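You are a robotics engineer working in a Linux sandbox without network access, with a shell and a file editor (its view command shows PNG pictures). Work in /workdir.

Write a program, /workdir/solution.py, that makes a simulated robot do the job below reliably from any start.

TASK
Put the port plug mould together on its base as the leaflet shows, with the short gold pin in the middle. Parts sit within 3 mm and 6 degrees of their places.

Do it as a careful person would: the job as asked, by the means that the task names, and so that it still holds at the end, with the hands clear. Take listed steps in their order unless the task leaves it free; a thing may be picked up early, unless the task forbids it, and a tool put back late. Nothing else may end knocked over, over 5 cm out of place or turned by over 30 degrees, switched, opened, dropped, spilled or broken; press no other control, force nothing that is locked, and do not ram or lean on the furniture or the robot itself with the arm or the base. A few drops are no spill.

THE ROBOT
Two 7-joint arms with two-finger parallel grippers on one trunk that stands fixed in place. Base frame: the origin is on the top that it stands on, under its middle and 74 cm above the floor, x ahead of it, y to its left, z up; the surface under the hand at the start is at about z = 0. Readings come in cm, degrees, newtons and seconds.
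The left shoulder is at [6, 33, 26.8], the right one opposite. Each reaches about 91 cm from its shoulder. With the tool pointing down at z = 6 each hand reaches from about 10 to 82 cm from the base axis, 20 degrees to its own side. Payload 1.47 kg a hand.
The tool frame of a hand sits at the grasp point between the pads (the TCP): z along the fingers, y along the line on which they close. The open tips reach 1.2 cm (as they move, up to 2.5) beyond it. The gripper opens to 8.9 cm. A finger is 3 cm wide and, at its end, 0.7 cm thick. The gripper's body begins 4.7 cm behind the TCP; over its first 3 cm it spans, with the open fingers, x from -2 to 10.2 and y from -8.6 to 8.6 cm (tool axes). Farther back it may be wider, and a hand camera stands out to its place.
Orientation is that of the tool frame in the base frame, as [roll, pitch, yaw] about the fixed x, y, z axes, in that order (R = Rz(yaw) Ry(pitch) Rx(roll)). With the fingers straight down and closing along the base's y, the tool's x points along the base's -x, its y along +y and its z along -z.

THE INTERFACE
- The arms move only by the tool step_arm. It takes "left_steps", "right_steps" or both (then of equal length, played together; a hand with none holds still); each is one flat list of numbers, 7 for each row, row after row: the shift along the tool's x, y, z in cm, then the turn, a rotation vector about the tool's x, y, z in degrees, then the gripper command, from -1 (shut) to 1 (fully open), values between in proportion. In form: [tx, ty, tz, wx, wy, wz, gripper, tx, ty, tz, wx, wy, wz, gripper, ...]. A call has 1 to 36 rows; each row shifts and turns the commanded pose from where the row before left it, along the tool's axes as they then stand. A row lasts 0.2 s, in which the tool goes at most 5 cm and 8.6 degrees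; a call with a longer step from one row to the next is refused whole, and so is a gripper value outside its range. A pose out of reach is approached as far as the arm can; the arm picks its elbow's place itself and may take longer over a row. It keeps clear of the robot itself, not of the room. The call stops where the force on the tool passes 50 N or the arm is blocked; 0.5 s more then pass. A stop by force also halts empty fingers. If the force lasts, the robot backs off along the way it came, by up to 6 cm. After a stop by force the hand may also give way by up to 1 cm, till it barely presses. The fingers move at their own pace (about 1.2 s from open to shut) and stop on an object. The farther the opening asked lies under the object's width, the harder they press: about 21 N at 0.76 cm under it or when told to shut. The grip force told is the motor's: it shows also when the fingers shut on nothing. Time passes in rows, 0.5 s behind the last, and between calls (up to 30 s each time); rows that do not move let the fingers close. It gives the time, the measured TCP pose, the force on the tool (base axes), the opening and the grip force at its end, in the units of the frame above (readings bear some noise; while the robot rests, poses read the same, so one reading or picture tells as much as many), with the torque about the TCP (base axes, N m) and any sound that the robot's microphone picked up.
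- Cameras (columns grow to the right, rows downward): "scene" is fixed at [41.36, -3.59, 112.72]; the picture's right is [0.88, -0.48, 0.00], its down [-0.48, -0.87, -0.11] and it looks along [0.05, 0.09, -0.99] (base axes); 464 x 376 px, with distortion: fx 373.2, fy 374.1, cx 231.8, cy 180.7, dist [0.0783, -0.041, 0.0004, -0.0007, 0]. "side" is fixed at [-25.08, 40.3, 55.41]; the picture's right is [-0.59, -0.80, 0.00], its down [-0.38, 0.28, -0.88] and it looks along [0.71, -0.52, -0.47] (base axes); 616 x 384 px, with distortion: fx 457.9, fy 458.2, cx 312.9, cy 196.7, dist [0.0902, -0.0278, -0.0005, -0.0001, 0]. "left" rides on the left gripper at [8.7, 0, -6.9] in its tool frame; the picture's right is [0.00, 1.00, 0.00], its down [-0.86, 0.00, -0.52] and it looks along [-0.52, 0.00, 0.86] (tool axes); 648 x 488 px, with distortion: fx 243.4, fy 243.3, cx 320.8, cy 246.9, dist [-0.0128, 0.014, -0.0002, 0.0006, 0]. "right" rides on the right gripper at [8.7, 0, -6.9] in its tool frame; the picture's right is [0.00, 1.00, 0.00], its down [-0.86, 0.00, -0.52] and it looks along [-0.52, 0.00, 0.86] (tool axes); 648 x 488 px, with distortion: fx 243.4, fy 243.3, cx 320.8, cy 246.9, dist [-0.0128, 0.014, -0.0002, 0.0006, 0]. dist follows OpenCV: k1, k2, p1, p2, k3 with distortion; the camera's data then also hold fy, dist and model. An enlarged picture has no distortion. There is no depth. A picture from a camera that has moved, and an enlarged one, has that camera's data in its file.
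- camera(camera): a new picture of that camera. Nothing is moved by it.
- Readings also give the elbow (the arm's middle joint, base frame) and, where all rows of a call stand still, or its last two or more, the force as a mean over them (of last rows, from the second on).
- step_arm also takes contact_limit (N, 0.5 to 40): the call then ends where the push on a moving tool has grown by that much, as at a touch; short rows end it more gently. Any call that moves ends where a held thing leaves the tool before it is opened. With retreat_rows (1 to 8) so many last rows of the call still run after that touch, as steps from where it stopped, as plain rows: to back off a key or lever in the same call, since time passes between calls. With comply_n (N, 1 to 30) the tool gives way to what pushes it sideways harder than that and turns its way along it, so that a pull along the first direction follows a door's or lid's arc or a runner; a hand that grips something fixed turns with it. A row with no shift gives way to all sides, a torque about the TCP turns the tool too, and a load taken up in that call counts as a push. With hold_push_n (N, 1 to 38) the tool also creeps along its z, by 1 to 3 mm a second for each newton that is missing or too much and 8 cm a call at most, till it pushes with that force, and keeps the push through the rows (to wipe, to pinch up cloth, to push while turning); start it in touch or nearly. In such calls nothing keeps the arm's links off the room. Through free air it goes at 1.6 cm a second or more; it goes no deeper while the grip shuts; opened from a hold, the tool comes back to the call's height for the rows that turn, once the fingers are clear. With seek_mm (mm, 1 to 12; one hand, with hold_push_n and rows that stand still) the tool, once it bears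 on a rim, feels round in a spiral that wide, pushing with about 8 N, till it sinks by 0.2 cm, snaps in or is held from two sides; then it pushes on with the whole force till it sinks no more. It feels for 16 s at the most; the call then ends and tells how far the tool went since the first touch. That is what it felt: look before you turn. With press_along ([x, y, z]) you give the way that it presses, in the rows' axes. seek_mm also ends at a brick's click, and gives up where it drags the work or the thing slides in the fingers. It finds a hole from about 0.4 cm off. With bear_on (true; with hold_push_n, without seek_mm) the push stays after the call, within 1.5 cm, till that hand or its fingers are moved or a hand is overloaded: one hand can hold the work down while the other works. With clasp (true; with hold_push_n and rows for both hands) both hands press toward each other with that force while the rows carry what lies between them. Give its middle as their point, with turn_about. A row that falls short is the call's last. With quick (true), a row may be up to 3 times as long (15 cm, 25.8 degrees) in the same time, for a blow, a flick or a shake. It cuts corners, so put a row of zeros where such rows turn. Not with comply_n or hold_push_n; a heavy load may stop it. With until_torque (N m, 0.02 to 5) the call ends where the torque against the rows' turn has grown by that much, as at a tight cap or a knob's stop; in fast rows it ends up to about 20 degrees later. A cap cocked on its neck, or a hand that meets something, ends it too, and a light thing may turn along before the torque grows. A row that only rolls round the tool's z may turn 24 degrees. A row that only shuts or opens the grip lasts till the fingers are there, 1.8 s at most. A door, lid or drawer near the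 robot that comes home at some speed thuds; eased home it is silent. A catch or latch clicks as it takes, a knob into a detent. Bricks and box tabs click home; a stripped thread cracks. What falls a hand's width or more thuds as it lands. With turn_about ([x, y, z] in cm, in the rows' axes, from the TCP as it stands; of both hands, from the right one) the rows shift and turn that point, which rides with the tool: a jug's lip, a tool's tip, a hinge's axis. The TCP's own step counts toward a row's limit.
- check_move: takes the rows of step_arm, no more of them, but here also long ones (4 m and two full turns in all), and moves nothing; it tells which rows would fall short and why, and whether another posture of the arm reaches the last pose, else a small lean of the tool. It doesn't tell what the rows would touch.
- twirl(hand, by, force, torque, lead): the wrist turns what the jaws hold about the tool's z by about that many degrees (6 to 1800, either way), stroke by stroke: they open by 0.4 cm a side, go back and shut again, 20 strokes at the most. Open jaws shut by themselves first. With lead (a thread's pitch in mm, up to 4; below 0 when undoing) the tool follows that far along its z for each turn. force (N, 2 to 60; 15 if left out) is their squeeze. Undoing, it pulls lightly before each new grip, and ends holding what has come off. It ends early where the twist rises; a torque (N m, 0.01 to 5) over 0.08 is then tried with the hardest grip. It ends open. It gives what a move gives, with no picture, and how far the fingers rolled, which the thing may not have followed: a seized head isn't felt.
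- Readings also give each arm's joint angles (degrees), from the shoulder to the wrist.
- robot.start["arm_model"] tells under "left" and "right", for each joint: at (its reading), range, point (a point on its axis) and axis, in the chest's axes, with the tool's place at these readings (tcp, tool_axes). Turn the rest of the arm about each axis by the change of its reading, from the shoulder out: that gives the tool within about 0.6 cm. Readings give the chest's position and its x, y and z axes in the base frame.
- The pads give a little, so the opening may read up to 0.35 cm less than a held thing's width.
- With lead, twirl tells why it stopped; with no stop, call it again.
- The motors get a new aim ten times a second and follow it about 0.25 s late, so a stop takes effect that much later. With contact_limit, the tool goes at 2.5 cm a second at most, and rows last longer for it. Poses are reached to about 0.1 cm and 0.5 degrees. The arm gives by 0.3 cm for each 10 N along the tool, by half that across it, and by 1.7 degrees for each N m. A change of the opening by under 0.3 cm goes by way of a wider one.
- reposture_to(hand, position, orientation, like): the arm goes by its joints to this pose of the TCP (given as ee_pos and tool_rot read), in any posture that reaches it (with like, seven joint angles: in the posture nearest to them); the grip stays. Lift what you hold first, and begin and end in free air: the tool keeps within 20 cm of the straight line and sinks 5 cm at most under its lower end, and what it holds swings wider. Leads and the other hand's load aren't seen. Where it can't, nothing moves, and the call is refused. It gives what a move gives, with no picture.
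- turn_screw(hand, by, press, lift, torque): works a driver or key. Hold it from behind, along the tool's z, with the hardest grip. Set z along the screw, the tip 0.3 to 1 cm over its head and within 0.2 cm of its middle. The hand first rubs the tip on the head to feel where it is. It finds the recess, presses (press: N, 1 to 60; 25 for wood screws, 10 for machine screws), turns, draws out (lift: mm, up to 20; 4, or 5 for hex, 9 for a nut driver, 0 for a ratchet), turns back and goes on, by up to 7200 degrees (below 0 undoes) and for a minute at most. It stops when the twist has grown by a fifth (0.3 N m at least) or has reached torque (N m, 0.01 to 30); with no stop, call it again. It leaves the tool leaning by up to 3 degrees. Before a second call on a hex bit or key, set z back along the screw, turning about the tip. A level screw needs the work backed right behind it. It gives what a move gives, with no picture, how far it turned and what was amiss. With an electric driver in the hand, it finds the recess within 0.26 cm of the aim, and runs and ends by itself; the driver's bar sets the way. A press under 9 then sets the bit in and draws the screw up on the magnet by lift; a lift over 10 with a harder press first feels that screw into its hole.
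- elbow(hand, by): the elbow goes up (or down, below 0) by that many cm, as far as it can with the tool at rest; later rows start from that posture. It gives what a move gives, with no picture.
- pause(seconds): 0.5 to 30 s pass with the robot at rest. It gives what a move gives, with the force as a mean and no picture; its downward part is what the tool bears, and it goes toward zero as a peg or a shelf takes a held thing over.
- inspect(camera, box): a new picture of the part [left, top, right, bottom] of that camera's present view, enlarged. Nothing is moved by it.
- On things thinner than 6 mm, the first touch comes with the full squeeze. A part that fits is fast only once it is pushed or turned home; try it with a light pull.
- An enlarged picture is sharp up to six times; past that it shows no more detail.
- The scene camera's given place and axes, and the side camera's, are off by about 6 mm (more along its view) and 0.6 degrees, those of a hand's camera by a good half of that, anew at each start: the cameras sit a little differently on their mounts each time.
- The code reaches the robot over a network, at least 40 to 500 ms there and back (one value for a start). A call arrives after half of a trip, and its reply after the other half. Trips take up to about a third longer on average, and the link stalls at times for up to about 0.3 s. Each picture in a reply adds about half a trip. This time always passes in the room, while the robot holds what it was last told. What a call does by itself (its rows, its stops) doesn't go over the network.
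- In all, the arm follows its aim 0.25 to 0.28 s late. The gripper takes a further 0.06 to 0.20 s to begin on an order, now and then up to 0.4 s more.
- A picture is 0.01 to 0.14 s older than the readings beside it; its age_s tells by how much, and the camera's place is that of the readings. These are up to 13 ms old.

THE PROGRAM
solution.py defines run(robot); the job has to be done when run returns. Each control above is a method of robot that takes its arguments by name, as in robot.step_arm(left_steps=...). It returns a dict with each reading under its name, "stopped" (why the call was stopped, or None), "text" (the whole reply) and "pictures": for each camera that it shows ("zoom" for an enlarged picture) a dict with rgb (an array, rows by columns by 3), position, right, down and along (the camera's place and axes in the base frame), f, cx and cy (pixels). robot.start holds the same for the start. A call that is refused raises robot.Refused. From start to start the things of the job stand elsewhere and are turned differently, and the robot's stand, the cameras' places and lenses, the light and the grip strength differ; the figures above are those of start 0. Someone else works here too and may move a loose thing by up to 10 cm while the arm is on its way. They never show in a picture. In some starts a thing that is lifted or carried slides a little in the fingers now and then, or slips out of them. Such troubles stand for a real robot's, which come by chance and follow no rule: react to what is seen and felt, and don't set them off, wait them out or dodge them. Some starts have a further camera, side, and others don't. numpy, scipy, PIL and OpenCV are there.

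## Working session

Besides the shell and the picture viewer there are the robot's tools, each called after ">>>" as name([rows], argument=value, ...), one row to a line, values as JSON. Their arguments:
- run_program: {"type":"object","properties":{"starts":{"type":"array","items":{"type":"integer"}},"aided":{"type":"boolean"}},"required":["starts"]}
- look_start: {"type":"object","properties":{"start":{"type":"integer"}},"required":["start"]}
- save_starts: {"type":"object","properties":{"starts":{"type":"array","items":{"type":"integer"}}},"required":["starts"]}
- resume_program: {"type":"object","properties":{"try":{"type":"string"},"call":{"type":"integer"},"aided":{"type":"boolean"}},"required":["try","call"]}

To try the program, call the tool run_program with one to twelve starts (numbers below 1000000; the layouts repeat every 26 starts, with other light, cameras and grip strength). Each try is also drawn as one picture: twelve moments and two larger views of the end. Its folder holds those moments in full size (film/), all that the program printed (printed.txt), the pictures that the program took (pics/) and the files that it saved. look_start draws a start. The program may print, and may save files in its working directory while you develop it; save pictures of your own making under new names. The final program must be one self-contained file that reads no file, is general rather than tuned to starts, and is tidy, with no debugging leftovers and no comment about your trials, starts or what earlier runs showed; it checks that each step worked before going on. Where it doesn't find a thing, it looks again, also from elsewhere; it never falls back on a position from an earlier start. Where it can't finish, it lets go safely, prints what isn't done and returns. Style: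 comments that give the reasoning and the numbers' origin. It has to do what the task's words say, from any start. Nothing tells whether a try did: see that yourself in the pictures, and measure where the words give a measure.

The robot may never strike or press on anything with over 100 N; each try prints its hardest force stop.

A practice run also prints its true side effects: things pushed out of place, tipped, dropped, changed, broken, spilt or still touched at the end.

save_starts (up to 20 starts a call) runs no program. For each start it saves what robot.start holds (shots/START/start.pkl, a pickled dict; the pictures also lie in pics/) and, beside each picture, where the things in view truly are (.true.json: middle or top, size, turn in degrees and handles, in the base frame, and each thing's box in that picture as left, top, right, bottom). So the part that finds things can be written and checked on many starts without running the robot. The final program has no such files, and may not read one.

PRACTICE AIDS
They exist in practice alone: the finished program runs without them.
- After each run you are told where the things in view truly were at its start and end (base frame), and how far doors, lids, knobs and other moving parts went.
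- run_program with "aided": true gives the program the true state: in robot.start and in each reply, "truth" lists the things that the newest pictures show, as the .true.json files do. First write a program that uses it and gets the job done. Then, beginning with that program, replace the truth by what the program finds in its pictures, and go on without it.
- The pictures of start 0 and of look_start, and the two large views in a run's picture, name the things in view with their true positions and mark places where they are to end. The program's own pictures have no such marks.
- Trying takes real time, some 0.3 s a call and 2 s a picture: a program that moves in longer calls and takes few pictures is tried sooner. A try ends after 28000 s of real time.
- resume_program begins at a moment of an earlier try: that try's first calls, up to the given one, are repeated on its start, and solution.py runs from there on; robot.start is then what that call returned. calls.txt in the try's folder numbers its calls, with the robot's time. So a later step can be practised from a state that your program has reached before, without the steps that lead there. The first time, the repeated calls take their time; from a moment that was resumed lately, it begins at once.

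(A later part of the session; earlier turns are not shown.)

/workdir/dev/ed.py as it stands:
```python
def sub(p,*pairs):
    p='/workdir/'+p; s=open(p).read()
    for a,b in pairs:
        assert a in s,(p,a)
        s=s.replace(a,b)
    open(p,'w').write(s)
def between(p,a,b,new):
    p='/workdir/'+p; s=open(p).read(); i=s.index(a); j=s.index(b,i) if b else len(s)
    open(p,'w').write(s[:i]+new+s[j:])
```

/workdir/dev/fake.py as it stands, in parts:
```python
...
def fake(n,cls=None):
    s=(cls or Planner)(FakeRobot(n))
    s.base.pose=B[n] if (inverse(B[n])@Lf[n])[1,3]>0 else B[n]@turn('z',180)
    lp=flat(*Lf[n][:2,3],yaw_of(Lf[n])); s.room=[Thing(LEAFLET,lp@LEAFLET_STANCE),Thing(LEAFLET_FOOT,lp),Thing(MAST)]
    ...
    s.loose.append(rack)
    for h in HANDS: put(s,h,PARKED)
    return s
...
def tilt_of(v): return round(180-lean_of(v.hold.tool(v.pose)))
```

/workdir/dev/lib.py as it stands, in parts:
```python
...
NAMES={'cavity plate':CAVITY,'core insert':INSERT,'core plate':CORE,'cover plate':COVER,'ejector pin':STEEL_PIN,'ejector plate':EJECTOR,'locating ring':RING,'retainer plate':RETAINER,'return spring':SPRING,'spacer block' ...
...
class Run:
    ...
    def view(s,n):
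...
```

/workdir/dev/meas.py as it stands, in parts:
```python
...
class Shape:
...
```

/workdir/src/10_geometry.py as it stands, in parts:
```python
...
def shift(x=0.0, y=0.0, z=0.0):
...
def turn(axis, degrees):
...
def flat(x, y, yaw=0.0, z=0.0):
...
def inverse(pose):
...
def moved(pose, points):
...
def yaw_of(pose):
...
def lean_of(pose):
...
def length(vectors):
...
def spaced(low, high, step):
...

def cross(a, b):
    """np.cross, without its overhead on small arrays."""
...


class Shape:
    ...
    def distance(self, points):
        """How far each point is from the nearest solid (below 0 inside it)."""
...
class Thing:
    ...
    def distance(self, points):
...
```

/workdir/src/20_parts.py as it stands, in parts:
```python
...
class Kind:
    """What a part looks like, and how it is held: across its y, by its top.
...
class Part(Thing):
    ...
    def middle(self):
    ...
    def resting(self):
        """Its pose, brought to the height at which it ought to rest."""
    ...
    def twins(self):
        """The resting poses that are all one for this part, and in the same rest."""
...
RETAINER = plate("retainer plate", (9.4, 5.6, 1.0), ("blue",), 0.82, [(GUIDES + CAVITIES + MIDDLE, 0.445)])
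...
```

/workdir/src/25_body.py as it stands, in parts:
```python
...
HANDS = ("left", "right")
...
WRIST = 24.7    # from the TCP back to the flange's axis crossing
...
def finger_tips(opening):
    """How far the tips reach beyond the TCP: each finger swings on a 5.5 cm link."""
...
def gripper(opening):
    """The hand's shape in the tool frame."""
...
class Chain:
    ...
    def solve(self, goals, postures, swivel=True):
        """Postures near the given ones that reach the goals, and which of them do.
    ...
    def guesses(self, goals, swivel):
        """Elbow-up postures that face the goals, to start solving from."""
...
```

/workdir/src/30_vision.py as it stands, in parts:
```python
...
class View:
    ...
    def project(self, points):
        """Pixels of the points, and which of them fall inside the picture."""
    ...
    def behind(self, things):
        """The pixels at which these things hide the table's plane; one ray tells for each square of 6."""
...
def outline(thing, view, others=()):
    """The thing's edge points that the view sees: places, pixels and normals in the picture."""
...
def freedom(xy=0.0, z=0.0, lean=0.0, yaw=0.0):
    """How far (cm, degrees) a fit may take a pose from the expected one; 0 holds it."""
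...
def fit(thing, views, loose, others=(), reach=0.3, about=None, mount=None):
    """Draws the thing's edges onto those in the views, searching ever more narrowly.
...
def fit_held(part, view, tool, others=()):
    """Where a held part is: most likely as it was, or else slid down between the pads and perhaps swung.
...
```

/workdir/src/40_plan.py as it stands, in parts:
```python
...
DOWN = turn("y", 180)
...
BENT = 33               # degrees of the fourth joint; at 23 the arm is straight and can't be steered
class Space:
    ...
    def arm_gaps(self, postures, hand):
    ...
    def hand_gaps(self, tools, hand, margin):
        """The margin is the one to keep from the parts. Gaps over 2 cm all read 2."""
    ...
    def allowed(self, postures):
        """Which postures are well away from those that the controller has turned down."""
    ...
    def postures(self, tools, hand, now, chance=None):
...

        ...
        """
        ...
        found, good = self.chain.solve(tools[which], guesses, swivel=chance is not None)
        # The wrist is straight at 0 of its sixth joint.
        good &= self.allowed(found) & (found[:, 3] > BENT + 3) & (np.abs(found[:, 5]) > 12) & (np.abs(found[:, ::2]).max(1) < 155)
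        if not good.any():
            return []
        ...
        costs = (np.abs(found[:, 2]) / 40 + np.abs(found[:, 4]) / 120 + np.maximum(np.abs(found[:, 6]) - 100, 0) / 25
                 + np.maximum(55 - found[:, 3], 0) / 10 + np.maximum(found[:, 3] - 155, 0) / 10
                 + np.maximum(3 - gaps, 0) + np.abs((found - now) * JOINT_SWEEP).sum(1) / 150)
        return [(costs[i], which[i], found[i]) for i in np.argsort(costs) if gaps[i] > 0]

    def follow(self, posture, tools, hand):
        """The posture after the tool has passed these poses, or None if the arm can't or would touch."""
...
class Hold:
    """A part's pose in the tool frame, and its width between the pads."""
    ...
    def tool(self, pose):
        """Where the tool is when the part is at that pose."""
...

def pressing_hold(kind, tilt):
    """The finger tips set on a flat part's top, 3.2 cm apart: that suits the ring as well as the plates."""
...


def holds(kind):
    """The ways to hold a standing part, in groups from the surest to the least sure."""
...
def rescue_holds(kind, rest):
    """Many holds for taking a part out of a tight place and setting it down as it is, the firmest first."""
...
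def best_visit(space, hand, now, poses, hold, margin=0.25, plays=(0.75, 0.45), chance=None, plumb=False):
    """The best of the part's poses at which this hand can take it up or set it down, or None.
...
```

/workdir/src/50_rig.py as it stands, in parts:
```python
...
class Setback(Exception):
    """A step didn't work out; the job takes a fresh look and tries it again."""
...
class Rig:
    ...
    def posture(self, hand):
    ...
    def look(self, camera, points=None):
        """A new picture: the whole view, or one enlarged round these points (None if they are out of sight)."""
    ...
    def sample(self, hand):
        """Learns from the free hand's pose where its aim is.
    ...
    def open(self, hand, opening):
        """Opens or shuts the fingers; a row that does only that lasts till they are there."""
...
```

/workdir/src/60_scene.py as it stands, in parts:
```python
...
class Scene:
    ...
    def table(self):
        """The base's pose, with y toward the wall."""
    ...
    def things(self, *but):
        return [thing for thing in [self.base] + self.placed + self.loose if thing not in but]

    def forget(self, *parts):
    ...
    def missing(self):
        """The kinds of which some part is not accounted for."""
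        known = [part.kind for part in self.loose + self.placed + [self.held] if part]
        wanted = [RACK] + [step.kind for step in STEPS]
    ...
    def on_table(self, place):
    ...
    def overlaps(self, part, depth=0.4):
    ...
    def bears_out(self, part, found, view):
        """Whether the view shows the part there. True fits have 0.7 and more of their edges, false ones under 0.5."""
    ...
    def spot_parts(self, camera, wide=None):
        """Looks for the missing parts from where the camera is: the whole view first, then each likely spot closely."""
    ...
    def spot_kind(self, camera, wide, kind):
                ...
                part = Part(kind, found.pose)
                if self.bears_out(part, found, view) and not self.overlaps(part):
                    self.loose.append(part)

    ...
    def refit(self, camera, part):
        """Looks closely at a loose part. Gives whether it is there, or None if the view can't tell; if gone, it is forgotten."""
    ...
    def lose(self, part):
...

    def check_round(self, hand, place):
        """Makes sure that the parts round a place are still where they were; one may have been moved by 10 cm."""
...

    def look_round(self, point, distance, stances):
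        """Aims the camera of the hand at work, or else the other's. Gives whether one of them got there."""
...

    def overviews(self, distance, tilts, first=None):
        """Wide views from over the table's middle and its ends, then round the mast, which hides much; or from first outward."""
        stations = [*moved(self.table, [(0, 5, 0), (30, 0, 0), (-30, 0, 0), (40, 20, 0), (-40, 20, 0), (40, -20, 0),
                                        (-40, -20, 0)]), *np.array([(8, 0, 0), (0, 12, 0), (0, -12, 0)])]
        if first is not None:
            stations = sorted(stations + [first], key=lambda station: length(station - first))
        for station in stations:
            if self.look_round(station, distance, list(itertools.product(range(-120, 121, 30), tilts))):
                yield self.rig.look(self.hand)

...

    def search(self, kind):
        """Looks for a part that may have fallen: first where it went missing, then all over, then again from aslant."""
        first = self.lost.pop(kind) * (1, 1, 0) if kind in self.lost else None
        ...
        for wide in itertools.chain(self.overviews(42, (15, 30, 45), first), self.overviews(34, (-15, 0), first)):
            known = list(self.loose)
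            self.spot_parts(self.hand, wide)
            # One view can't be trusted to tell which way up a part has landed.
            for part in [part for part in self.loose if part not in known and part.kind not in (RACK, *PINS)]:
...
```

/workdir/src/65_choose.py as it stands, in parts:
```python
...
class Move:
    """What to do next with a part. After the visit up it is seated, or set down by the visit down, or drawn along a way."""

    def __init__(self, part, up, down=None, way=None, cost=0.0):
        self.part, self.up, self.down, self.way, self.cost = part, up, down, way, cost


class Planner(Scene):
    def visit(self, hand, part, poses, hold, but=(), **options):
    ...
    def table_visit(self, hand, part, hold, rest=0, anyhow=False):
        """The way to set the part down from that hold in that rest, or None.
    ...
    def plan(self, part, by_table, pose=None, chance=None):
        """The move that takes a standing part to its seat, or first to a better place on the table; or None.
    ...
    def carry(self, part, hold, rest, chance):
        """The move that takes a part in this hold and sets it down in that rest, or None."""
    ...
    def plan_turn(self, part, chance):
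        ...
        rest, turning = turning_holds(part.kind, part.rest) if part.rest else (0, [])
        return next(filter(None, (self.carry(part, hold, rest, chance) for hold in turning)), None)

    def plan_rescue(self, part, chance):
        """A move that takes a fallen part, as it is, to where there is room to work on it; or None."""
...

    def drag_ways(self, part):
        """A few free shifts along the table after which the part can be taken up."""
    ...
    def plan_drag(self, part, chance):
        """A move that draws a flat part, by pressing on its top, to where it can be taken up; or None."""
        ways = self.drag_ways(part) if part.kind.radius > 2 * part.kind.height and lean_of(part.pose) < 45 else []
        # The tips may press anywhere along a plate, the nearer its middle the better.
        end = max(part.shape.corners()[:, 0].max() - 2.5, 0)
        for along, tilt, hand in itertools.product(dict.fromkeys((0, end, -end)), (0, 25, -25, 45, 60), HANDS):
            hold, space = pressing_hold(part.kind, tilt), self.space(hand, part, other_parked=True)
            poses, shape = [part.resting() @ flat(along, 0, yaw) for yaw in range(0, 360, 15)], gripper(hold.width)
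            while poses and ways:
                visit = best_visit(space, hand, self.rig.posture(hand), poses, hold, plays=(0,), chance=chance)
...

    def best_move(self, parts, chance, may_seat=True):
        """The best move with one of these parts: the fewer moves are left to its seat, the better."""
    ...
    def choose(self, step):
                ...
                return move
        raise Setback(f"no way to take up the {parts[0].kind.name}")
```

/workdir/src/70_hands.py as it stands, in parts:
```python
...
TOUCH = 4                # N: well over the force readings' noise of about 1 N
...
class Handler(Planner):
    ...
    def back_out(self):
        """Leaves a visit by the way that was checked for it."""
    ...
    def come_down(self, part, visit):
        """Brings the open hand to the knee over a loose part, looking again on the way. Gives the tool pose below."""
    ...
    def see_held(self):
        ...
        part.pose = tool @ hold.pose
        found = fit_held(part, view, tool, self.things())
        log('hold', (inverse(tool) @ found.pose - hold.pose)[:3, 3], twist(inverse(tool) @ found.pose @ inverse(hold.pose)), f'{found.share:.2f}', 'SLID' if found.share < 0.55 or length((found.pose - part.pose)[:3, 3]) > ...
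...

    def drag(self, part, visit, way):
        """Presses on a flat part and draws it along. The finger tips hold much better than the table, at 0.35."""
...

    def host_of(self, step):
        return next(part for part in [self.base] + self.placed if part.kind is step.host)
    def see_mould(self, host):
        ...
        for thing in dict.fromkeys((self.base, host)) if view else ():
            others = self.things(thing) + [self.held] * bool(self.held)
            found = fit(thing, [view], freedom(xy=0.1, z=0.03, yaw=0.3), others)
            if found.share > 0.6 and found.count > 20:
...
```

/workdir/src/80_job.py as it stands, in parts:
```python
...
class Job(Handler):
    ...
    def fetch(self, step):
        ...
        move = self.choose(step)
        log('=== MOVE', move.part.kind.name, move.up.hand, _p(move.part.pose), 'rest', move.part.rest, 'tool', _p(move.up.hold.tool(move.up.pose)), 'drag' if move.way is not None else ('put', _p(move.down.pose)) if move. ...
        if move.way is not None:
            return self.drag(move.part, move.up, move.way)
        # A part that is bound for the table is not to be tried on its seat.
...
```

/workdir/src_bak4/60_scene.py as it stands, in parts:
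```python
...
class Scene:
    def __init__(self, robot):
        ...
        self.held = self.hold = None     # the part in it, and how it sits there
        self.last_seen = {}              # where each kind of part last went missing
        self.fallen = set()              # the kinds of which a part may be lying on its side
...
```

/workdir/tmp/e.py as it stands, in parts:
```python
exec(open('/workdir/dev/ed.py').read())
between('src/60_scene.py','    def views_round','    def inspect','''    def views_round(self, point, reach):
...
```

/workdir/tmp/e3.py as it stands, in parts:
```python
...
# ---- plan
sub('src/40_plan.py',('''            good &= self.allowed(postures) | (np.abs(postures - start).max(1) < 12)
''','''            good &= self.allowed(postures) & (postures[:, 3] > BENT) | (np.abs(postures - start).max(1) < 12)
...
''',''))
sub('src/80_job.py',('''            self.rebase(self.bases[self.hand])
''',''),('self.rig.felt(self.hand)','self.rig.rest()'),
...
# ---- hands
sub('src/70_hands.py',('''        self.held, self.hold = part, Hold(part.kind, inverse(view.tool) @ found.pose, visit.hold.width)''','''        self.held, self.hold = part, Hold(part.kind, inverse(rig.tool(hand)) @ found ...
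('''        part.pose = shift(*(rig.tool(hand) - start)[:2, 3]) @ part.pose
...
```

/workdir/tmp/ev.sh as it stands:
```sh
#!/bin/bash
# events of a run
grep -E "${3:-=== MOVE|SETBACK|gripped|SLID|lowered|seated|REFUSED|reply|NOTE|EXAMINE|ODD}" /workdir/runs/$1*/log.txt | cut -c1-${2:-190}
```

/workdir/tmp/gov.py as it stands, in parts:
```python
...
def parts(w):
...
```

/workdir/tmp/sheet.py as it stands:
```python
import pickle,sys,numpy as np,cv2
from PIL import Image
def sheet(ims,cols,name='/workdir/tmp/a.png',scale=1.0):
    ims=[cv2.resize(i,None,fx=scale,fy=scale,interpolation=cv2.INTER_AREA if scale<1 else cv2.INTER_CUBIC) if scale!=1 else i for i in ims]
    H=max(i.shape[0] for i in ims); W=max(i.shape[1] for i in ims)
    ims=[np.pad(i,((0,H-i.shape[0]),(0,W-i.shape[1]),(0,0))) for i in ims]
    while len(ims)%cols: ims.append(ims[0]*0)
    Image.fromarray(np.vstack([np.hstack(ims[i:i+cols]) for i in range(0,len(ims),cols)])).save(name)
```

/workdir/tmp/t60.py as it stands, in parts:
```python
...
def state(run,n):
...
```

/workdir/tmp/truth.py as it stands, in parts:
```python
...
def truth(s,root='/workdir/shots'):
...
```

```bash
cd /workdir; export OMP_NUM_THREADS=1; cp -r src src_bak7; (python3 tmp/t25.py $(seq 0 25) > tmp/t25.out 2>&1 &) ; timeout 500 python3 tmp/t60.py 023_start1020:860; tail -3 runs/023_start1020/printed.txt; tmp/ev.sh 023_start1020 200 '=== MOVE|SETBACK|NOTE|EXAMINE' | tail -28
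```

```text
023_start1020:860 ejector pin rest 1 slant 0 foot 0.0 [5.634 6.493 0.568]
023_start1020:860  NONE 10s
setback ejector pin no way to take up the ejector pin
setback ejector pin no way to take up the ejector pin
Stopped: no way to take up the ejector pin. Not fitted: ejector pin, retainer plate, spring, spring, spacer block, spacer block, core plate, core insert, core insert, cavity plate, cover plate, sprue bush, locating ring.
[636 t878 c235] EXAMINE wide sprue bush (14.22,18.28,0.62 yaw-61.7 lean79.0) 0.80 4
[636 t878 c239] EXAMINE wide ejector pin (13.89,20.70,0.74 yaw110.7 lean87.0) 1.36 4
[648 t901 c243] EXAMINE close ejector pin (13.94,20.71,0.74 yaw110.0 lean87.0) 1.44 4 foot 0.0
[648 t901 c243] NOTE FOUND [('(40.47,-5.78,0.74 yaw176.9 lean87.0)', array([43.86, -5.96,  0.56]), 1, 0, 0.0), ('(13.94,20.71,0.74 yaw110.0 lean87.0)', array([15.1 , 17.52,  0.56]), 1, 0, 0.0)]
[648 t901 c243] NOTE TRUTH ejector pin [43.9, -6.0, 0.6] tilt 93 yaw -93.0 [-0.4, 1.5]
[648 t901 c243] NOTE TRUTH ejector pin [15.1, 17.5, 0.6] tilt 93 yaw 12.0 [-0.5, 1.6]
[648 t901 c252] === MOVE ejector pin left (13.94,20.71,0.74 yaw110.0 lean87.0) rest 1 tool (13.95,20.67,3.17 yaw-70.0 lean30.0) ('put', '(18.98,-9.31,0.74 yaw140.0 lean87.0)')
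[713 t983 c263] EXAMINE close ejector pin (18.84,-9.40,0.68 yaw140.3 lean87.2) 1.48 4 foot 0
[713 t983 c264] === MOVE ejector pin left (18.84,-9.40,0.68 yaw140.3 lean87.2) rest 1 tool (21.35,-11.48,3.14 yaw-39.7 lean29.8) ('put', '(43.63,28.48,0.00 yaw-120.0 lean0.0)')
[720 t992 c265] SETBACK the sprue bush has turned up in a new place
[721 t995 c265] === MOVE ejector pin left (18.84,-9.40,0.68 yaw140.3 lean87.2) rest 1 tool (21.35,-11.48,3.14 yaw-39.7 lean29.8) ('put', '(43.63,28.48,0.00 yaw-140.0 lean0.0)')
[745 t1029 c267] SETBACK stopped in row 6 (left hand): the held thing left the tool; the commanded pose is now the measured one
[751 t1035 c267] NOTE SEARCH ejector pin {'ejector pin': array([45.59, 30.22, 10.34])}
[771 t1058 c273] EXAMINE wide ejector pin (44.50,27.68,0.74 yaw140.5 lean87.0) 1.50 4
[783 t1077 c276] EXAMINE close ejector pin (44.50,27.70,0.74 yaw140.1 lean87.0) 1.63 4 foot 0.0
[783 t1077 c276] NOTE FOUND [('(40.47,-5.78,0.74 yaw176.9 lean87.0)', array([43.86, -5.96,  0.56]), 1, 0, 0.0), ('(44.50,27.70,0.74 yaw140.1 lean87.0)', array([47.11, 25.52,  0.56]), 1, 0, 0.0)]
[783 t1077 c276] NOTE TRUTH ejector pin [43.9, -6.0, 0.6] tilt 93 yaw -93.0 [-0.4, 1.5]
[783 t1077 c276] NOTE TRUTH ejector pin [47.1, 25.5, 0.6] tilt 93 yaw 51.0 [-0.5, 1.6]
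[783 t1077 c277] === MOVE ejector pin left (44.50,27.70,0.74 yaw140.1 lean87.0) rest 1 tool (47.04,25.58,2.82 yaw140.1 lean60.0) ('put', '(21.59,-11.52,0.00 yaw140.0 lean0.0)')
[822 t1134 c280] === MOVE ejector pin left (21.60,-11.47,-0.00 yaw139.8 lean0.0) rest 0 tool (21.60,-11.47,7.41 yaw-55.2 lean0.0) seat
[860 t1180 c292] SETBACK no way to take up the ejector pin
[861 t1191 c300] SETBACK no way to take up the ejector pin
[862 t1201 c309] SETBACK no way to take up the ejector pin
[863 t1211 c317] SETBACK no way to take up the ejector pin
[864 t1221 c325] SETBACK no way to take up the ejector pin
[865 t1229 c334] SETBACK no way to take up the ejector pin
[866 t1240 c343] SETBACK no way to take up the ejector pin
[867 t1250 c351] SETBACK no way to take up the ejector pin
```

View /workdir/tmp/a.png

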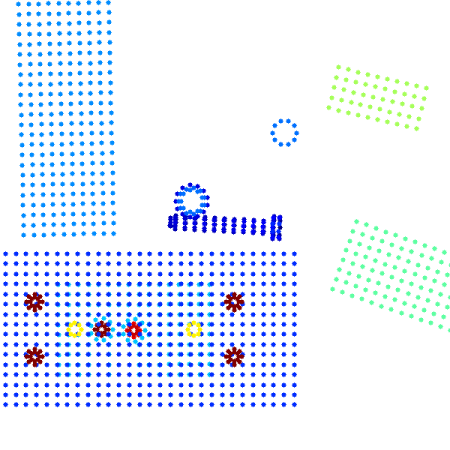

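```bash
cd /workdir; export OMP_NUM_THREADS=1; cat > tmp/t63.py <<'E'
exec(open('/workdir/tmp/t60.py').read().split("if __name__")[0])
s=state('023_start1020',860); part=[p for p in s.loose if p.fallen][0]
near=sorted(s.loose,key=lambda o:o.distance(part.middle[None])[0])
print([(o.kind.name,round(o.distance(part.middle[None])[0],1)) for o in near[:6]])
ins=near[1]
for gone in (False,True):
    if gone: s.forget(ins)
    space=s.space(s.hand,part,other_parked=True); H=rescue_holds(part.kind,part.rest); print(len(H), sum(h.width>5 for h in H))
    G=[(space.hand_gaps(h.tool(part.twins()),gripper(h.width+0.5),0.1).max(),h) for h in H]
    ok=[(g,h) for g,h in G if g>0]; print(gone,len(ok),[(round(g,2),round(h.width,1),round(180-lean_of(h.tool(part.resting())))) for g,h in ok[:20]], max(g for g,h in G))
    for g,h in ok[:8]:
        for hand in HANDS:
            up=s.visit(hand,part,part.twins(),h); print(hand,bool(up),up and bool(s.table_visit(hand,part,h,part.rest)))
    print(bool(s.plan_rescue(part,None)))
s.loose.append(ins)
print(s.best_move([ins],None,may_seat=False))
E
python3 tmp/t63.py; cat tmp/t25.out
```

```text
[('ejector pin', np.float64(-0.4)), ('core insert', np.float64(1.5)), ('spring', np.float64(6.1)), ('cavity plate', np.float64(6.9)), ('pin rack', np.float64(7.6)), ('spacer block', np.float64(9.7))]
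163 10
False 0 [] -0.08612005816457216
False
163 10
True 0 [] -0.02621278388756368
False
<__main__.Move object at 0x7fa961139e50>
Traceback (most recent call last):
  File "/workdir/tmp/t25.py", line 31, in <module>
    t=time.time(); print(n,play(fake(n)),round(time.time()-t),flush=True)
                           ~~~~^^^^^^^^^
  File "/workdir/tmp/t25.py", line 10, in play
    try: m=s.choose(step)
           ~~~~~~~~^^^^^^
  File "/workdir/src/65_choose.py", line 177, in choose
    move = None if blocking else self.best_move(parts, chance)
                                 ~~~~~~~~~~~~~~^^^^^^^^^^^^^^^
  File "/workdir/src/65_choose.py", line 161, in best_move
    return next(filter(None, moves), None)
  File "/workdir/src/65_choose.py", line 160, in <genexpr>
    moves = (plan(part, chance) for plan in (self.plan_turn, self.plan_rescue, self.plan_drag) for part in parts)
             ~~~~^^^^^^^^^^^^^^
  File "/workdir/src/65_choose.py", line 103, in plan_rescue
    space, tried = self.space(self.hand, part, other_parked=True), []
                   ~~~~~~~~~~^^^^^^^^^^^^^^^^^^^^^^^^^^^^^^^^^^^^
  File "/workdir/src/60_scene.py", line 52, in space
    return Space(self.rig.chains[hand], self.table, self.room, body, self.things(*but))
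                 ~~~~~~~~~~~~~~~^^^^^^
KeyError: None
```

```bash
cd /workdir; export OMP_NUM_THREADS=1; sed -i "s/    for h in HANDS: put(s,h,PARKED)/    for h in HANDS: put(s,h,PARKED)\n    s.hand='left'/" dev/fake.py; (python3 tmp/t25.py $(seq 0 25) > tmp/t25.out 2>&1 &) ; cat tmp/t62.py; python3 - <<'E'
exec(open('/workdir/dev/lib.py').read())
for n in range(26):
    T=truth(n); 
    far=max(((min(np.hypot(t['centre'][0]-6,t['centre'][1]-y) for y in (33,-33))),t['name']) for t in T if t['name'] in NAMES)
    print(n,round(far[0],1),far[1],end=' | ')
E
```

```text
exec(open('/workdir/dev/lib.py').read())
D=_load('/workdir/runs/024_start0/hand.pkl'); ims=[]; k=30
for i,(w,T,v) in enumerate(D):
    a,z=np.meshgrid(np.arange(-10,10,1/k),np.arange(-12,3.5,1/k)); P=np.stack([0*a,a-0.38,z-0.2],-1) if i<8 else np.stack([a+0.38,0*a+w/2,z-0.2],-1)
    px=v.project(moved(T,P.reshape(-1,3)))[0].reshape(*a.shape,2).astype(np.float32)
    im=cv2.remap(v.rgb,px[...,0],px[...,1],cv2.INTER_CUBIC); im=np.uint8(255*(im/255)**0.6)
    for b in gripper(w).boxes[:17]:
        j=1 if i<8 else 0
        cv2.rectangle(im,(int((b[j,0]+10)*k),int((b[2,0]+12)*k)),(int((b[j,1]+10)*k),int((b[2,1]+12)*k)),(255,0,0),1)
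    for t in range(-10,10): cv2.line(im,((t+10)*k,0),((t+10)*k,8 if t%5 else 16),(0,255,0),1)
    for t in range(-12,4): cv2.line(im,(0,(t+12)*k),(8 if t%5 else 16,(t+12)*k),(0,255,0),1)
    cv2.putText(im,f'{w:.2f}',(20,450),0,0.8,(255,255,0),2); ims.append(im)
sheet([ims[int(i)] for i in sys.argv[1:]],2,scale=1.1)
0 83.3 ejector plate | 1 73.4 return spring | 2 81.0 return spring | 3 85.6 cavity plate | 4 83.8 locating ring | 5 69.0 ejector plate | 6 85.4 ejector plate | 7 84.5 return spring | 8 80.5 return spring | 9 80.5 ejector plate | 10 80.2 retainer plate | 11 81.6 ejector plate | 12 83.0 retainer plate | 13 86.3 retainer plate | 14 80.8 locating ring | 15 86.2 retainer plate | 16 65.4 ejector plate | 17 81.0 ejector plate | 18 67.7 retainer plate | 19 83.1 cover plate | 20 66.1 retainer plate | 21 84.2 return spring | 22 85.6 retainer plate | 23 83.7 retainer plate | 24 65.4 retainer plate | 25 79.8 retainer plate | 
```

```bash
cd /workdir; export OMP_NUM_THREADS=1; cat > tmp/t64.py <<'E'
exec(open('/workdir/tmp/t60.py').read().split("if __name__")[0])
s=state('023_start1026',412); part=[p for p in s.loose if p.kind is RETAINER][0]
part.pose=flat(96.7,-16.2,yaw_of(part.pose)+90); print(yaw_of(part.pose))
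ch=s.rig.chains['right']; print(ch.range.T)
space=s.space('right',part,other_parked=True); rng=np.random.default_rng(0)
for along in (-2.2,2.2,-3.5,3.5):
  for tilt in (45,52,60,67):
    hold=pressing_hold(RETAINER,tilt); shape=gripper(3.2)
    tools=np.array([hold.tool(part.resting()@flat(along,0,y)) for y in range(0,360,15)])
    d=length(tools[:,:3,3]-WRIST*tools[:,:3,2]-ch.shoulder); tools=tools[d<72.2]
    if not len(tools): continue
    which=np.arange(400)%len(tools); g=ch.guesses(tools[which],0)+rng.normal(size=(400,7))*(35,25,50,20,80,40,60)
    f,ok=ch.solve(tools[which],g); f=f[ok]
    print(along,tilt,d.min().round(1),len(tools),ok.sum(),end=' ')
    if len(f):
        gaps=space.arm_gaps(f,shape); i=np.argsort(-f[:,3])[:1]; print(f[i].round(0),gaps[i].round(1),'hand',space.hand_gaps(tools,shape,.25).max().round(2),((f[:,3]>36)&(abs(f[:,5])>12)).sum(),((f[:,3]>36)&(abs(f[:,5])>12)&(gaps>0)).sum())
    else: print()
E
python3 tmp/t64.py
```

```text
136.01394841302474
[[-175. -116. -175.   -3. -175.  -95. -175.]
 [ 175.  118.  175.  181.  175.  178.  175.]]
-2.2 60 71.8 2 0 
-2.2 67 70.7 2 0 
2.2 52 71.0 2 0 
2.2 60 69.2 4 0 
2.2 67 68.1 4 0 
-3.5 67 71.5 2 0 
3.5 52 70.3 3 0 
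3.5 60 68.4 4 0 
3.5 67 67.3 4 0 
```

```bash
cd /workdir; export OMP_NUM_THREADS=1; python3 - <<'E'
exec(open('dev/ed.py').read())
between('src/40_plan.py','def pressing_hold','def holds(','''def pressing_hold(kind, tilt, width):
    """The finger tips set on a flat part's top, that far apart."""
    tool = DOWN @ turn("y", tilt)
    point = moved(tool, (-1.6 * np.sign(tilt), 0, finger_tips(width)))
    spot = Kind("spot", Shape(rods=[(0, 0, 0.1, 0, kind.height)]), ())
    return Hold(spot, inverse(shift(*-point) @ shift(z=kind.height) @ tool), width)


''')
sub('src/65_choose.py',('''        # The tips may press anywhere along a plate, the nearer its middle the better.
        end = max(part.shape.corners()[:, 0].max() - 2.5, 0)
        for along, tilt, hand in itertools.product(dict.fromkeys((0, end, -end)), (0, 25, -25, 45, 60), HANDS):
            hold, space = pressing_hold(part.kind, tilt), self.space(hand, part, other_parked=True)
            poses, shape = [part.resting() @ flat(along, 0, yaw) for yaw in range(0, 360, 15)], gripper(hold.width)
''','''        # Tips 3.2 cm apart, which suits the ring too, keep a part from turning; the nearer its middle the better.
        corners = np.unique(part.shape.corners()[:, :2], axis=0)
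        end = max(corners[:, 0].max() - 2.5, 0)
        spots = [((along, 0), 3.2, tilt) for along in dict.fromkeys((0, end, -end)) for tilt in (0, 25, -25, 45, 60)]
        # At the very end of the arm's reach, they can just press on its nearest corner.
        inset = corners * (1 - 0.5 / part.kind.radius) if part.kind.round else corners - 0.7 * np.sign(corners)
        spots += [(corner, 0.6, tilt) for corner in inset for tilt in (52, 60)]
        for (spot, width, tilt), hand in itertools.product(spots, HANDS):
            hold, space = pressing_hold(part.kind, tilt, width), self.space(hand, part, other_parked=True)
            poses, shape = [part.resting() @ flat(*spot, yaw) for yaw in range(0, 360, 10)], gripper(width)
'''))
E
cat > tmp/t64.py <<'E'
exec(open('/workdir/tmp/t60.py').read().split("if __name__")[0])
s=state('023_start1026',412); part=[p for p in s.loose if p.kind is RETAINER][0]
y=yaw_of(part.pose)+90
for x in (92,94,95.5,96.7,97.5):
    part.pose=flat(x,-16.2,y); t=time.time(); print(x,len(s.drag_ways(part)),end=' ')
    for chance in (None,s.chance):
        m=s.plan_drag(part,chance); print(m and (m.up.hold.width,tilt_of(m.up),m.way.round(1),s.space('right',part).follow(m.up.posture,[m.up.hold.tool(m.up.pose)],gripper(1)).round(0)),round(time.time()-t),end=' ')
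    print()
E
python3 tmp/t64.py; cat tmp/t25.out
```

```text
92 4 (3.2, 60, array([-10. ,  -0.6,   0. ]), array([ 28.,  88., -45.,  39., -13.,  12.,  70.])) 28 (3.2, 60, array([-10. ,  -0.6,   0. ]), array([ 28.,  89., -45.,  39., -11.,  12.,  69.])) 42 
94 4 (0.6, 52, array([-8.7, -4.9,  0. ]), array([ 34.,  84., -45.,  49.,  13.,  15.,  46.])) 15 (0.6, 52, array([-8.7, -4.9,  0. ]), array([ 30.,  80., -35.,  49., -10.,  15.,  58.])) 24 
95.5 3 (0.6, 52, array([-13.9,  -1.2,   0. ]), array([ 31.,  89., -45.,  40.,  39.,  13.,  16.])) 11 (0.6, 52, array([-13.9,  -1.2,   0. ]), array([ 31.,  89., -45.,  40.,  39.,  13.,  16.])) 17 
96.7 3 None 19 None 30 
97.5 3 None 18 None 29 
0  <put cover plate(69,-4) l t15 8s> <drag ejector plate(85,-7) r t45 4s> 29
1  <drag ejector plate(3,-16) l t25 20s> <drag ejector plate(7,-11) l t25 13s> <put retainer plate(4,14) r t45 19s> 67
2  <seat spring(83,-9) r t32 1s> <put sprue bush(73,-6) l t15 5s> 22
3  <seat core plate(82,-17) r t30 1s> <drag cavity plate(89,11) l t45 8s> <seat cavity plate(77,19) l t30 3s> 24
```

```bash
cd /workdir; export OMP_NUM_THREADS=1; python3 - <<'E'
exec(open('dev/ed.py').read())
sub('src/40_plan.py',('''        # The wrist is straight at 0 of its sixth joint.
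        good &= self.allowed(found) & (found[:, 3] > BENT + 3) & (np.abs(found[:, 5]) > 12) & (np.abs(found[:, ::2]).max(1) < 155)
''','''        good &= self.allowed(found) & (found[:, 3] > BENT + 1) & (np.abs(found[:, ::2]).max(1) < 155)
        # At 0 of its sixth joint the wrist is straight and hard to steer, so that is for the last resort.
        good &= (np.abs(found[:, 5]) > 12) | (chance is not None)
'''),('''+ np.maximum(found[:, 3] - 155, 0) / 10
''','''+ np.maximum(found[:, 3] - 150, 0) / 5
                 + np.maximum(20 - found[:, 5], 0) / 10
'''))
E
sed -i 's/for x in (92,94,95.5,96.7,97.5)/for x in (96.2,96.7,97.2)/; s/for chance in (None,s.chance)/for chance in (s.chance,)/' tmp/t64.py; python3 tmp/t64.py; cat tmp/t25.out
```

```text
96.2 3 (0.6, 52, array([-13.9,  -1.3,   0. ]), array([ 26.,  89., -40.,  34.,  24.,  14.,  25.])) 28 
96.7 4 (0.6, 60, array([-13.9,  -1.3,   0. ]), array([ 24.,  88., -37.,  39., -12.,   3.,  56.])) 28 
97.2 3 None 26 
0  <put cover plate(69,-4) l t15 8s> <drag ejector plate(85,-7) r t45 4s> 29
1  <drag ejector plate(3,-16) l t25 20s> <drag ejector plate(7,-11) l t25 13s> <put retainer plate(4,14) r t45 19s> 67
2  <seat spring(83,-9) r t32 1s> <put sprue bush(73,-6) l t15 5s> 22
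3  <seat core plate(82,-17) r t30 1s> <drag cavity plate(89,11) l t45 8s> <seat cavity plate(77,19) l t30 3s> 24
4  <put retainer plate(10,13) r t0 72s> <drag ejector plate(0,21) r t45 52s> <drag cavity plate(5,-16) l t25 13s> <seat locating ring(86,10) l t45 0s> 155
```

```bash
cd /workdir; export OMP_NUM_THREADS=1; python3 - <<'E'
exec(open('dev/ed.py').read())
between('src/60_scene.py','    def check_round','    def look_round','''    def confirm_round(self, hand, place, wide):
        """Makes sure that the parts round a place are still where they were; one may have been moved by 10 cm."""
        for part in list(self.loose):
            others = self.things(part)
            if part.distance(place[None])[0] < 20 and len(outline(part, wide, others)[0]) > 20:
                found = fit(part, [wide], freedom(xy=0.2, yaw=1), others)
                if not self.bears_out(Part(part.kind, found.pose), found, wide):
                    self.refit(hand, part)

    def check_round(self, hand, place):
        """Before the hand goes down at a place: nothing must have come to lie there since its way was planned."""
        wide = self.rig.look(hand)
        self.confirm_round(hand, place, wide)
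        known = len(self.loose)
        self.spot_parts(hand, wide)
        for part in self.loose[known:]:
            if part.distance(place[None])[0] < 15:
                raise Setback(f"the {part.kind.name} has turned up in a new place")

''')
sub('src/60_scene.py',('''            known = list(self.loose)
            self.spot_parts(self.hand, wide)
''','''            if first is not None:
                self.confirm_round(self.hand, first, wide)
            known = list(self.loose)
            self.spot_parts(self.hand, wide)
'''),('''                if self.bears_out(part, found, view) and not self.overlaps(part):
''','''                # A corner alone would fit a plate either way round.
                whole = view.project(moved(part.pose, kind.shape.corners()))[1].all()
                if whole and self.bears_out(part, found, view) and not self.overlaps(part):
'''))
sub('src/65_choose.py',('''        raise Setback(f"no way to take up the {parts[0].kind.name}")''','''        # It may not lie as is thought, so it is to be found afresh.
        self.lose(parts[0])
        raise Setback(f"no way to take up the {parts[0].kind.name}")'''))
E
tmp/ev.sh 023_start1018 170 '=== MOVE|SETBACK|NOTE [DS]|EXAMINE|ODD' | tail -22; tmp/ev.sh 023_start1016 170 '=== MOVE|SETBACK|NOTE [DS]' | grep -B3 -A3 'MOVE sprue' | head -20; cat tmp/t25.out | tail -n +6
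```

```text
[408 t547 c226] === MOVE ejector pin left (60.56,12.43,2.55 yaw161.3 lean0.0) rest 0 tool (60.56,12.43,10.01 yaw26.3 lean0.0) seat
[450 t601 c230] === MOVE retainer plate right (48.60,-26.35,0.07 yaw160.2 lean0.0) rest 0 tool (48.60,-26.35,2.71 yaw-19.8 lean15.0) seat
[487 t655 c233] === MOVE spring right (48.12,-12.08,-0.00 yaw0.0 lean0.0) rest 0 tool (48.12,-12.08,3.39 yaw-15.0 lean0.0) seat
[523 t702 c236] === MOVE spring right (76.02,-4.71,-0.00 yaw0.0 lean0.0) rest 0 tool (75.72,-4.79,3.39 yaw15.0 lean15.0) seat
[559 t749 c239] === MOVE spacer block right (35.57,-13.83,-0.00 yaw-28.5 lean0.0) rest 0 tool (35.57,-13.83,5.39 yaw-28.5 lean0.0) seat
[595 t799 c242] === MOVE spacer block left (74.18,26.54,-0.04 yaw161.5 lean0.0) rest 0 tool (74.18,26.54,5.39 yaw-18.5 lean0.0) seat
[631 t851 c244] === MOVE core plate left (30.77,11.38,0.02 yaw7.8 lean0.0) rest 0 tool (30.76,11.38,2.49 yaw7.8 lean0.0) seat
[666 t895 c246] === MOVE core insert left (42.74,-15.24,0.00 yaw0.0 lean0.0) rest 0 tool (42.74,-15.24,3.63 yaw-15.0 lean0.0) seat
[702 t940 c249] === MOVE core insert right (60.35,-20.97,-0.00 yaw0.0 lean0.0) rest 0 tool (60.35,-20.97,3.63 yaw15.0 lean0.0) seat
[739 t986 c252] === MOVE cavity plate right (4.98,-16.13,-0.03 yaw108.5 lean0.0) rest 0 tool (4.91,-15.92,2.71 yaw108.5 lean15.0) seat
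[756 t1014 c253] NOTE DROP cavity plate way (33.29,-0.11,20.68 yaw14.1 lean12.3)
[758 t1017 c253] SETBACK let go on purpose
[768 t1028 c254] NOTE SEARCH cavity plate {'cavity plate': array([33.23, -0.12, 20.73])}
[784 t1046 c259] EXAMINE close cavity plate (20.45,-8.14,2.20 yaw27.4 lean0.0) 2.09 4 foot 0.0
[784 t1046 c262] === MOVE cavity plate right (20.45,-8.14,2.20 yaw27.4 lean0.0) rest 3 tool (20.45,-8.14,2.37 yaw27.4 lean0.0) ('put', '(62.98,-13.90,2.20 yaw20.0 lean0.0
[830 t1111 c270] EXAMINE close cavity plate (62.95,-13.92,2.20 yaw-160.0 lean0.0) 2.10 4 foot 0.0
[830 t1111 c270] NOTE SEARCH sprue bush {'sprue bush': array([ 48.07, -19.76,   2.25])}
[846 t1134 c275] EXAMINE close sprue bush (48.08,-19.77,-0.05 yaw22.5 lean0.2) 1.51 4 foot 0
[846 t1134 c275] === MOVE cavity plate right (62.95,-13.92,2.20 yaw-160.0 lean0.0) rest 3 tool (62.49,-14.09,2.86 yaw20.0 lean45.0) ('put', '(61.20,-24.99,7.50 yaw100.0 l
[890 t1200 c282] EXAMINE close cavity plate (61.11,-25.04,7.50 yaw16.1 lean90.0) 2.03 4 foot 0.0
[890 t1200 c282] === MOVE cavity plate right (61.11,-25.04,7.50 yaw16.1 lean90.0) rest 1 tool (60.47,-21.44,7.79 yaw-80.0 lean45.0) ('put', '(62.98,-13.90,0.00 yaw-80.0 l
[921 t1255 c284] === MOVE cavity plate right (62.96,-13.95,-0.02 yaw-80.2 lean0.0) rest 0 tool (62.96,-13.95,2.59 yaw99.8 lean0.0) seat
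[896 t1226 c168] === MOVE core insert left (69.04,5.94,0.00 yaw0.0 lean0.0) rest 0 tool (69.04,5.94,3.63 yaw15.0 lean0.0) seat
[932 t1271 c170] === MOVE cavity plate left (45.06,-15.70,-0.06 yaw18.3 lean0.0) rest 0 tool (45.06,-15.70,2.59 yaw18.3 lean0.0) seat
[967 t1316 c172] === MOVE cover plate left (27.68,2.43,-0.00 yaw-172.8 lean0.0) rest 0 tool (27.68,2.43,2.39 yaw7.2 lean0.0) seat
[1002 t1360 c180] === MOVE sprue bush left (73.18,-6.33,-0.00 yaw0.0 lean0.0) rest 0 tool (72.92,-6.18,6.11 yaw-30.0 lean15.0) ('put', '(31.23,-7.60,0.00 yaw120.0 lean0.0
[1032 t1408 c181] === MOVE sprue bush left (31.32,-7.68,0.00 yaw119.8 lean0.0) rest 0 tool (31.30,-7.66,6.12 yaw-60.2 lean0.0) seat
5  <put sprue bush(8,-19) l t30 19s> 38
```

```bash
cd /workdir; export OMP_NUM_THREADS=1; python3 - <<'E'
exec(open('dev/ed.py').read())
sub('src/60_scene.py',('''        return [thing for thing in [self.base] + self.placed + self.loose if thing not in but]''',
'''        return [thing for thing in [self.base, *self.placed, *self.loose, self.held] if thing and thing not in but]'''),
('body, self.things(*but))','body, self.things(self.held, *but))'),
('''        known = [part.kind for part in self.loose + self.placed + [self.held] if part]''','''        known = [part.kind for part in self.things()]'''))
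sub('src/70_hands.py',('found = fit_held(part, view, tool, self.things())','found = fit_held(part, view, tool, self.things(part))'),
('''            others = self.things(thing) + [self.held] * bool(self.held)
            found = fit(thing, [view], freedom(xy=0.1, z=0.03, yaw=0.3), others)''','''            found = fit(thing, [view], freedom(xy=0.1, z=0.03, yaw=0.3), self.things(thing))'''))
between('src/40_plan.py','def pressing_hold','def holds(','''def tip_hold(tilt, width):
    """No hold, but the finger tips set on a spot, that far apart."""
    tool = DOWN @ turn("y", tilt)
    point = moved(tool, (-1.6 * np.sign(tilt), 0, finger_tips(width)))
    return Hold(Kind("spot", Shape(rods=[(0, 0, 0.1, 0, 0)]), ()), inverse(shift(*-point) @ tool), width)


''')
between('src/65_choose.py','    def drag_ways','    def best_move','''    def free_ways(self, part, distances):
        """The shifts along the table that take a part into nothing, the most inward first; each with the room at its end."""
        inward = math.degrees(math.atan2(*(self.table[:2, 3] - part.middle[:2])[::-1]))
        skin, others = moved(part.resting(), part.shape.skin()), self.things(part) + self.room
        # What the part rests on is not in its way.
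        skin = skin[skin[:, 2] >= min(part.foot + 0.6, skin[:, 2].max() - 0.3)]
        for distance, aside in itertools.product(distances, sorted(range(-165, 181, 15), key=abs)):
            way = moved(turn("z", inward + aside), (distance, 0, 0))
            swept = skin + spaced(0, 1, 1 / distance)[:, None, None] * way
            gaps = np.min([thing.distance(swept) for thing in others], (0, 2))
            # The way must keep 0.6 cm from all else, or as much as the part has now.
            if gaps.min() > min(0.6, gaps[0] - 0.1) and self.on_table(swept).all():
                yield way, gaps[-1]

    def stroke(self, part, hold, spot, ways, chance, pressing):
        """A move that sets the finger tips on a spot, on the part or behind it, and takes them along one of the ways; or None."""
        shape = gripper(hold.width)
        for hand in HANDS if ways else ():
            space = self.space(hand, part, other_parked=True)
            poses = [flat(*spot[:2], yaw, spot[2]) for yaw in range(0, 360, 10)]
            while poses:
                visit = best_visit(space if pressing else self.space(hand, other_parked=True), hand,
                                   self.rig.posture(hand), poses, hold, margin=0.15, plays=(0,), chance=chance)
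                if visit is None:
                    break
                tool = hold.tool(visit.pose)
                low = space.follow(visit.posture, [shift(*visit.knee) @ tool, tool], shape)
                for way in ways if low is not None else ():
                    line = np.array([shift(*(way * share)) @ tool for share in spaced(0, 1, 0.1)])
                    if space.hand_gaps(line, shape, 0.15).min() > 0 and space.follow(low, line[2::2], shape) is not None:
                        return Move(part, visit, way=way, pressing=pressing)
                poses = [pose for pose in poses if not np.array_equal(pose, visit.pose)]
        return None

    def plan_drag(self, part, chance):
        """A move that draws a flat part, by pressing on its top, to where it can be taken up; or None."""
        kind, pose = part.kind, flat(*part.middle[:2], yaw_of(part.pose))
        if kind.radius < 2 * kind.height or abs(part.pose[2, 2]) < 0.9:
            return None
        # One cm short must do as well, since the part lags a little.
        ways = (way for way, room in self.free_ways(part, (6, 10, 14, 19)) if way @ (self.table - pose)[:3, 3] > -0.3 * length(way) * length((self.table - pose)[:3, 3])
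                and any(self.plan(part, by_table, shift(*way * (1 - 1 / length(way))) @ pose) for by_table in (False, True)))
        ways = list(itertools.islice(ways, 5))
        # Tips 3.2 cm apart, which suits the ring too, keep a part from turning; the nearer its middle the better.
        corners = np.unique(part.shape.corners()[:, :2], axis=0)
        end = max(corners[:, 0].max() - 2.5, 0)
        spots = [((along, 0), 3.2, tilt) for along in dict.fromkeys((0, end, -end)) for tilt in (0, 25, -25, 45, 60)]
        # At the very end of the arm's reach, they can just press on its nearest corner.
        corners = corners * (1 - 0.5 / kind.radius) if kind.round else corners - 0.7 * np.sign(corners)
        spots += [(corner, 0.6, tilt) for corner in corners for tilt in (52, 60)]
        return first(self.stroke(part, tip_hold(tilt, width), moved(pose, (*spot, part.middle[2] + kind.height / 2)), ways, chance, True)
                     for spot, width, tilt in spots)

    def plan_push(self, part, chance):
        """A move that pushes a fallen part toward more room, from a place where the fingers can't close on it; or None."""
        skin = moved(part.pose, part.shape.skin()) - part.middle
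        for way, _ in sorted(self.free_ways(part, (4, 8)), key=lambda pair: -pair[1])[:12]:
            ahead = way / length(way)
            # The tips are 1.4 cm thick and 3.2 cm wide, and may push with either face.
            for gap, tilt in itertools.product((1.1, 2.0), (0, 25, -25, 45)):
                spot = part.middle * (1, 1, 0) + ahead * ((skin @ ahead).min() - gap) + (0, 0, part.foot + 0.3)
                move = self.stroke(part, tip_hold(tilt, 0.1), spot, [way + ahead], chance, False)
                if move:
                    return move
        return None

''')
sub('src/65_choose.py',('''    """What to do next with a part. After the visit up it is seated, or set down by the visit down, or drawn along a way."""

    def __init__(self, part, up, down=None, way=None, cost=0.0):
        self.part, self.up, self.down, self.way, self.cost = part, up, down, way, cost
''','''    """What to do next with a part. After the visit up it is seated, or set down by the visit down,
    or slid along a way: by pressing on its top, or else from behind.
    """

    def __init__(self, part, up, down=None, way=None, pressing=False, cost=0.0):
        self.part, self.up, self.down, self.way, self.pressing, self.cost = part, up, down, way, pressing, cost
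'''),('''        return next(filter(None, (self.carry(part, hold, rest, chance) for hold in turning)), None)''','''        return first(self.carry(part, hold, rest, chance) for hold in turning)'''),
('''        moves = (plan(part, chance) for plan in (self.plan_turn, self.plan_rescue, self.plan_drag) for part in parts)
        return next(filter(None, moves), None)''','''        return first(plan(part, chance) for plan in (self.plan_turn, self.plan_rescue, self.plan_drag) for part in parts)'''),
('''        # It may not lie as is thought, so it is to be found afresh.
''','''        move = first(self.plan_push(part, None) for part in parts if part.fallen)
        if move:
            return move
        # It may not lie as is thought, so it is to be found afresh.
'''))
sub('src/10_geometry.py',('''def cross(a, b):''','''def first(options):
    """The first of them that has come to something, or None."""
    return next(filter(None, options), None)


def cross(a, b):'''))
sub('src/60_scene.py',('def overviews(self, distance, tilts, first=None):','def overviews(self, distance, tilts, start=None):'),
('or from first outward','or from a start outward'),
('''        if first is not None:
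            stations = sorted(stations + [first], key=lambda station: length(station - first))''','''        if start is not None:
            stations = sorted(stations + [start], key=lambda station: length(station - start))'''))
s=open('src/60_scene.py').read(); i=s.index('    def search(self'); import re
t=s[i:]; t=t.replace('first where it went','FIRST where it went'); t=re.sub(r'\bfirst\b','last_seen',t).replace('FIRST','first'); open('src/60_scene.py','w').write(s[:i]+t)
between('src/70_hands.py','    def drag(','    def host_of','''    def slide(self, move):
        """Takes a part along the table with the finger tips. On its top they hold much better than the table does, at 0.35."""
        rig, hand, part = self.rig, move.up.hand, move.part
        end = self.come_down(part, move.up)
        self.move(shift(z=0.3 * move.pressing) @ end)
        if move.pressing:
            rig.line(hand, shift(z=-1.2) @ rig.aims[hand], pace=0.15, contact_limit=TOUCH)
        start, down = rig.tool(hand), (-rig.aims[hand][2, :3]).tolist()
        options = {"hold_push_n": 7, "press_along": down} if move.pressing else {"contact_limit": 2 * TOUCH}
        rig.line(hand, shift(*move.way) @ rig.aims[hand], pace=0.4, **options)
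        part.pose = shift(*(rig.tool(hand) - start)[:2, 3]) @ part.pose
        # A push leaves the arm's own aim under the hand, and only a free hand shows where it is.
        rig.line(hand, shift(z=1.2) @ rig.aims[hand], pace=0.5)
        rig.sample(hand)
        self.back_out()
        if part.fallen:
            self.lose(part)
        elif self.refit(hand, part) is False:
            self.spot_parts(hand)

''')
sub('src/80_job.py',('return self.drag(move.part, move.up, move.way)','return self.slide(move)'),("'drag' if move.way is not None else","('drag' if move.pressing else 'push', move.way) if move.way is not None else"))
E
grep -n "first" src/*.py | grep -v "#\|\"\"\"" | head -30; cat tmp/t25.out | tail -n +7
```

```text
src/10_geometry.py:84:def first(options):
src/20_parts.py:177:    height of the part's foot at which it first meets them.
src/50_rig.py:25:        self.first = {camera: View(picture, np.eye(4), self._blockers(camera))
src/50_rig.py:27:        self.lenses = {hand: inverse(self.tool(hand)) @ self.first[hand].told for hand in HANDS}
src/50_rig.py:51:        first = self.first[camera]
src/50_rig.py:56:        told = self.tool(camera) @ self.lenses[camera] if camera in HANDS else first.told
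src/50_rig.py:61:            pixels = first.f * local[:, :2] / np.maximum(local[:, 2:], 1) + first.centre
src/50_rig.py:62:            if not ((local[:, 2] > 1) & (pixels > 0).all(1) & (pixels < first.size).all(1)).any():
src/50_rig.py:64:            low, high = np.clip([pixels.min(0), pixels.max(0)], 0, first.size)
src/50_rig.py:66:            size = first.size * np.clip(((high - low + 12) / first.size).max(), 1 / 6, 0.98)
src/50_rig.py:67:            corner = np.clip((low + high - size) / 2, 0, first.size - size)
src/50_rig.py:70:        return View(picture, self.mounts[camera], self._blockers(camera), first.wood[:2], told)
src/60_scene.py:110:        views = rig.first
src/65_choose.py:101:        return first(self.carry(part, hold, rest, chance) for hold in turning)
src/65_choose.py:167:        return first(self.stroke(part, tip_hold(tilt, width), moved(pose, (*spot, part.middle[2] + kind.height / 2)), ways, chance, True)
src/65_choose.py:190:        return first(plan(part, chance) for plan in (self.plan_turn, self.plan_rescue, self.plan_drag) for part in parts)
src/65_choose.py:215:        move = first(self.plan_push(part, None) for part in parts if part.fallen)
6  <drag ejector plate(87,6) l t45 6s> <put ejector plate(84,1) r t45 1s> <put core plate(73,-0) l t15 7s> <drag retainer plate(86,-18) r t25 4s> <put sprue bush(14,-26) r t30 6s> 34
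7  <put retainer plate(14,4) l t45 2s> <seat spring(85,-2) r t32 1s> 20
```

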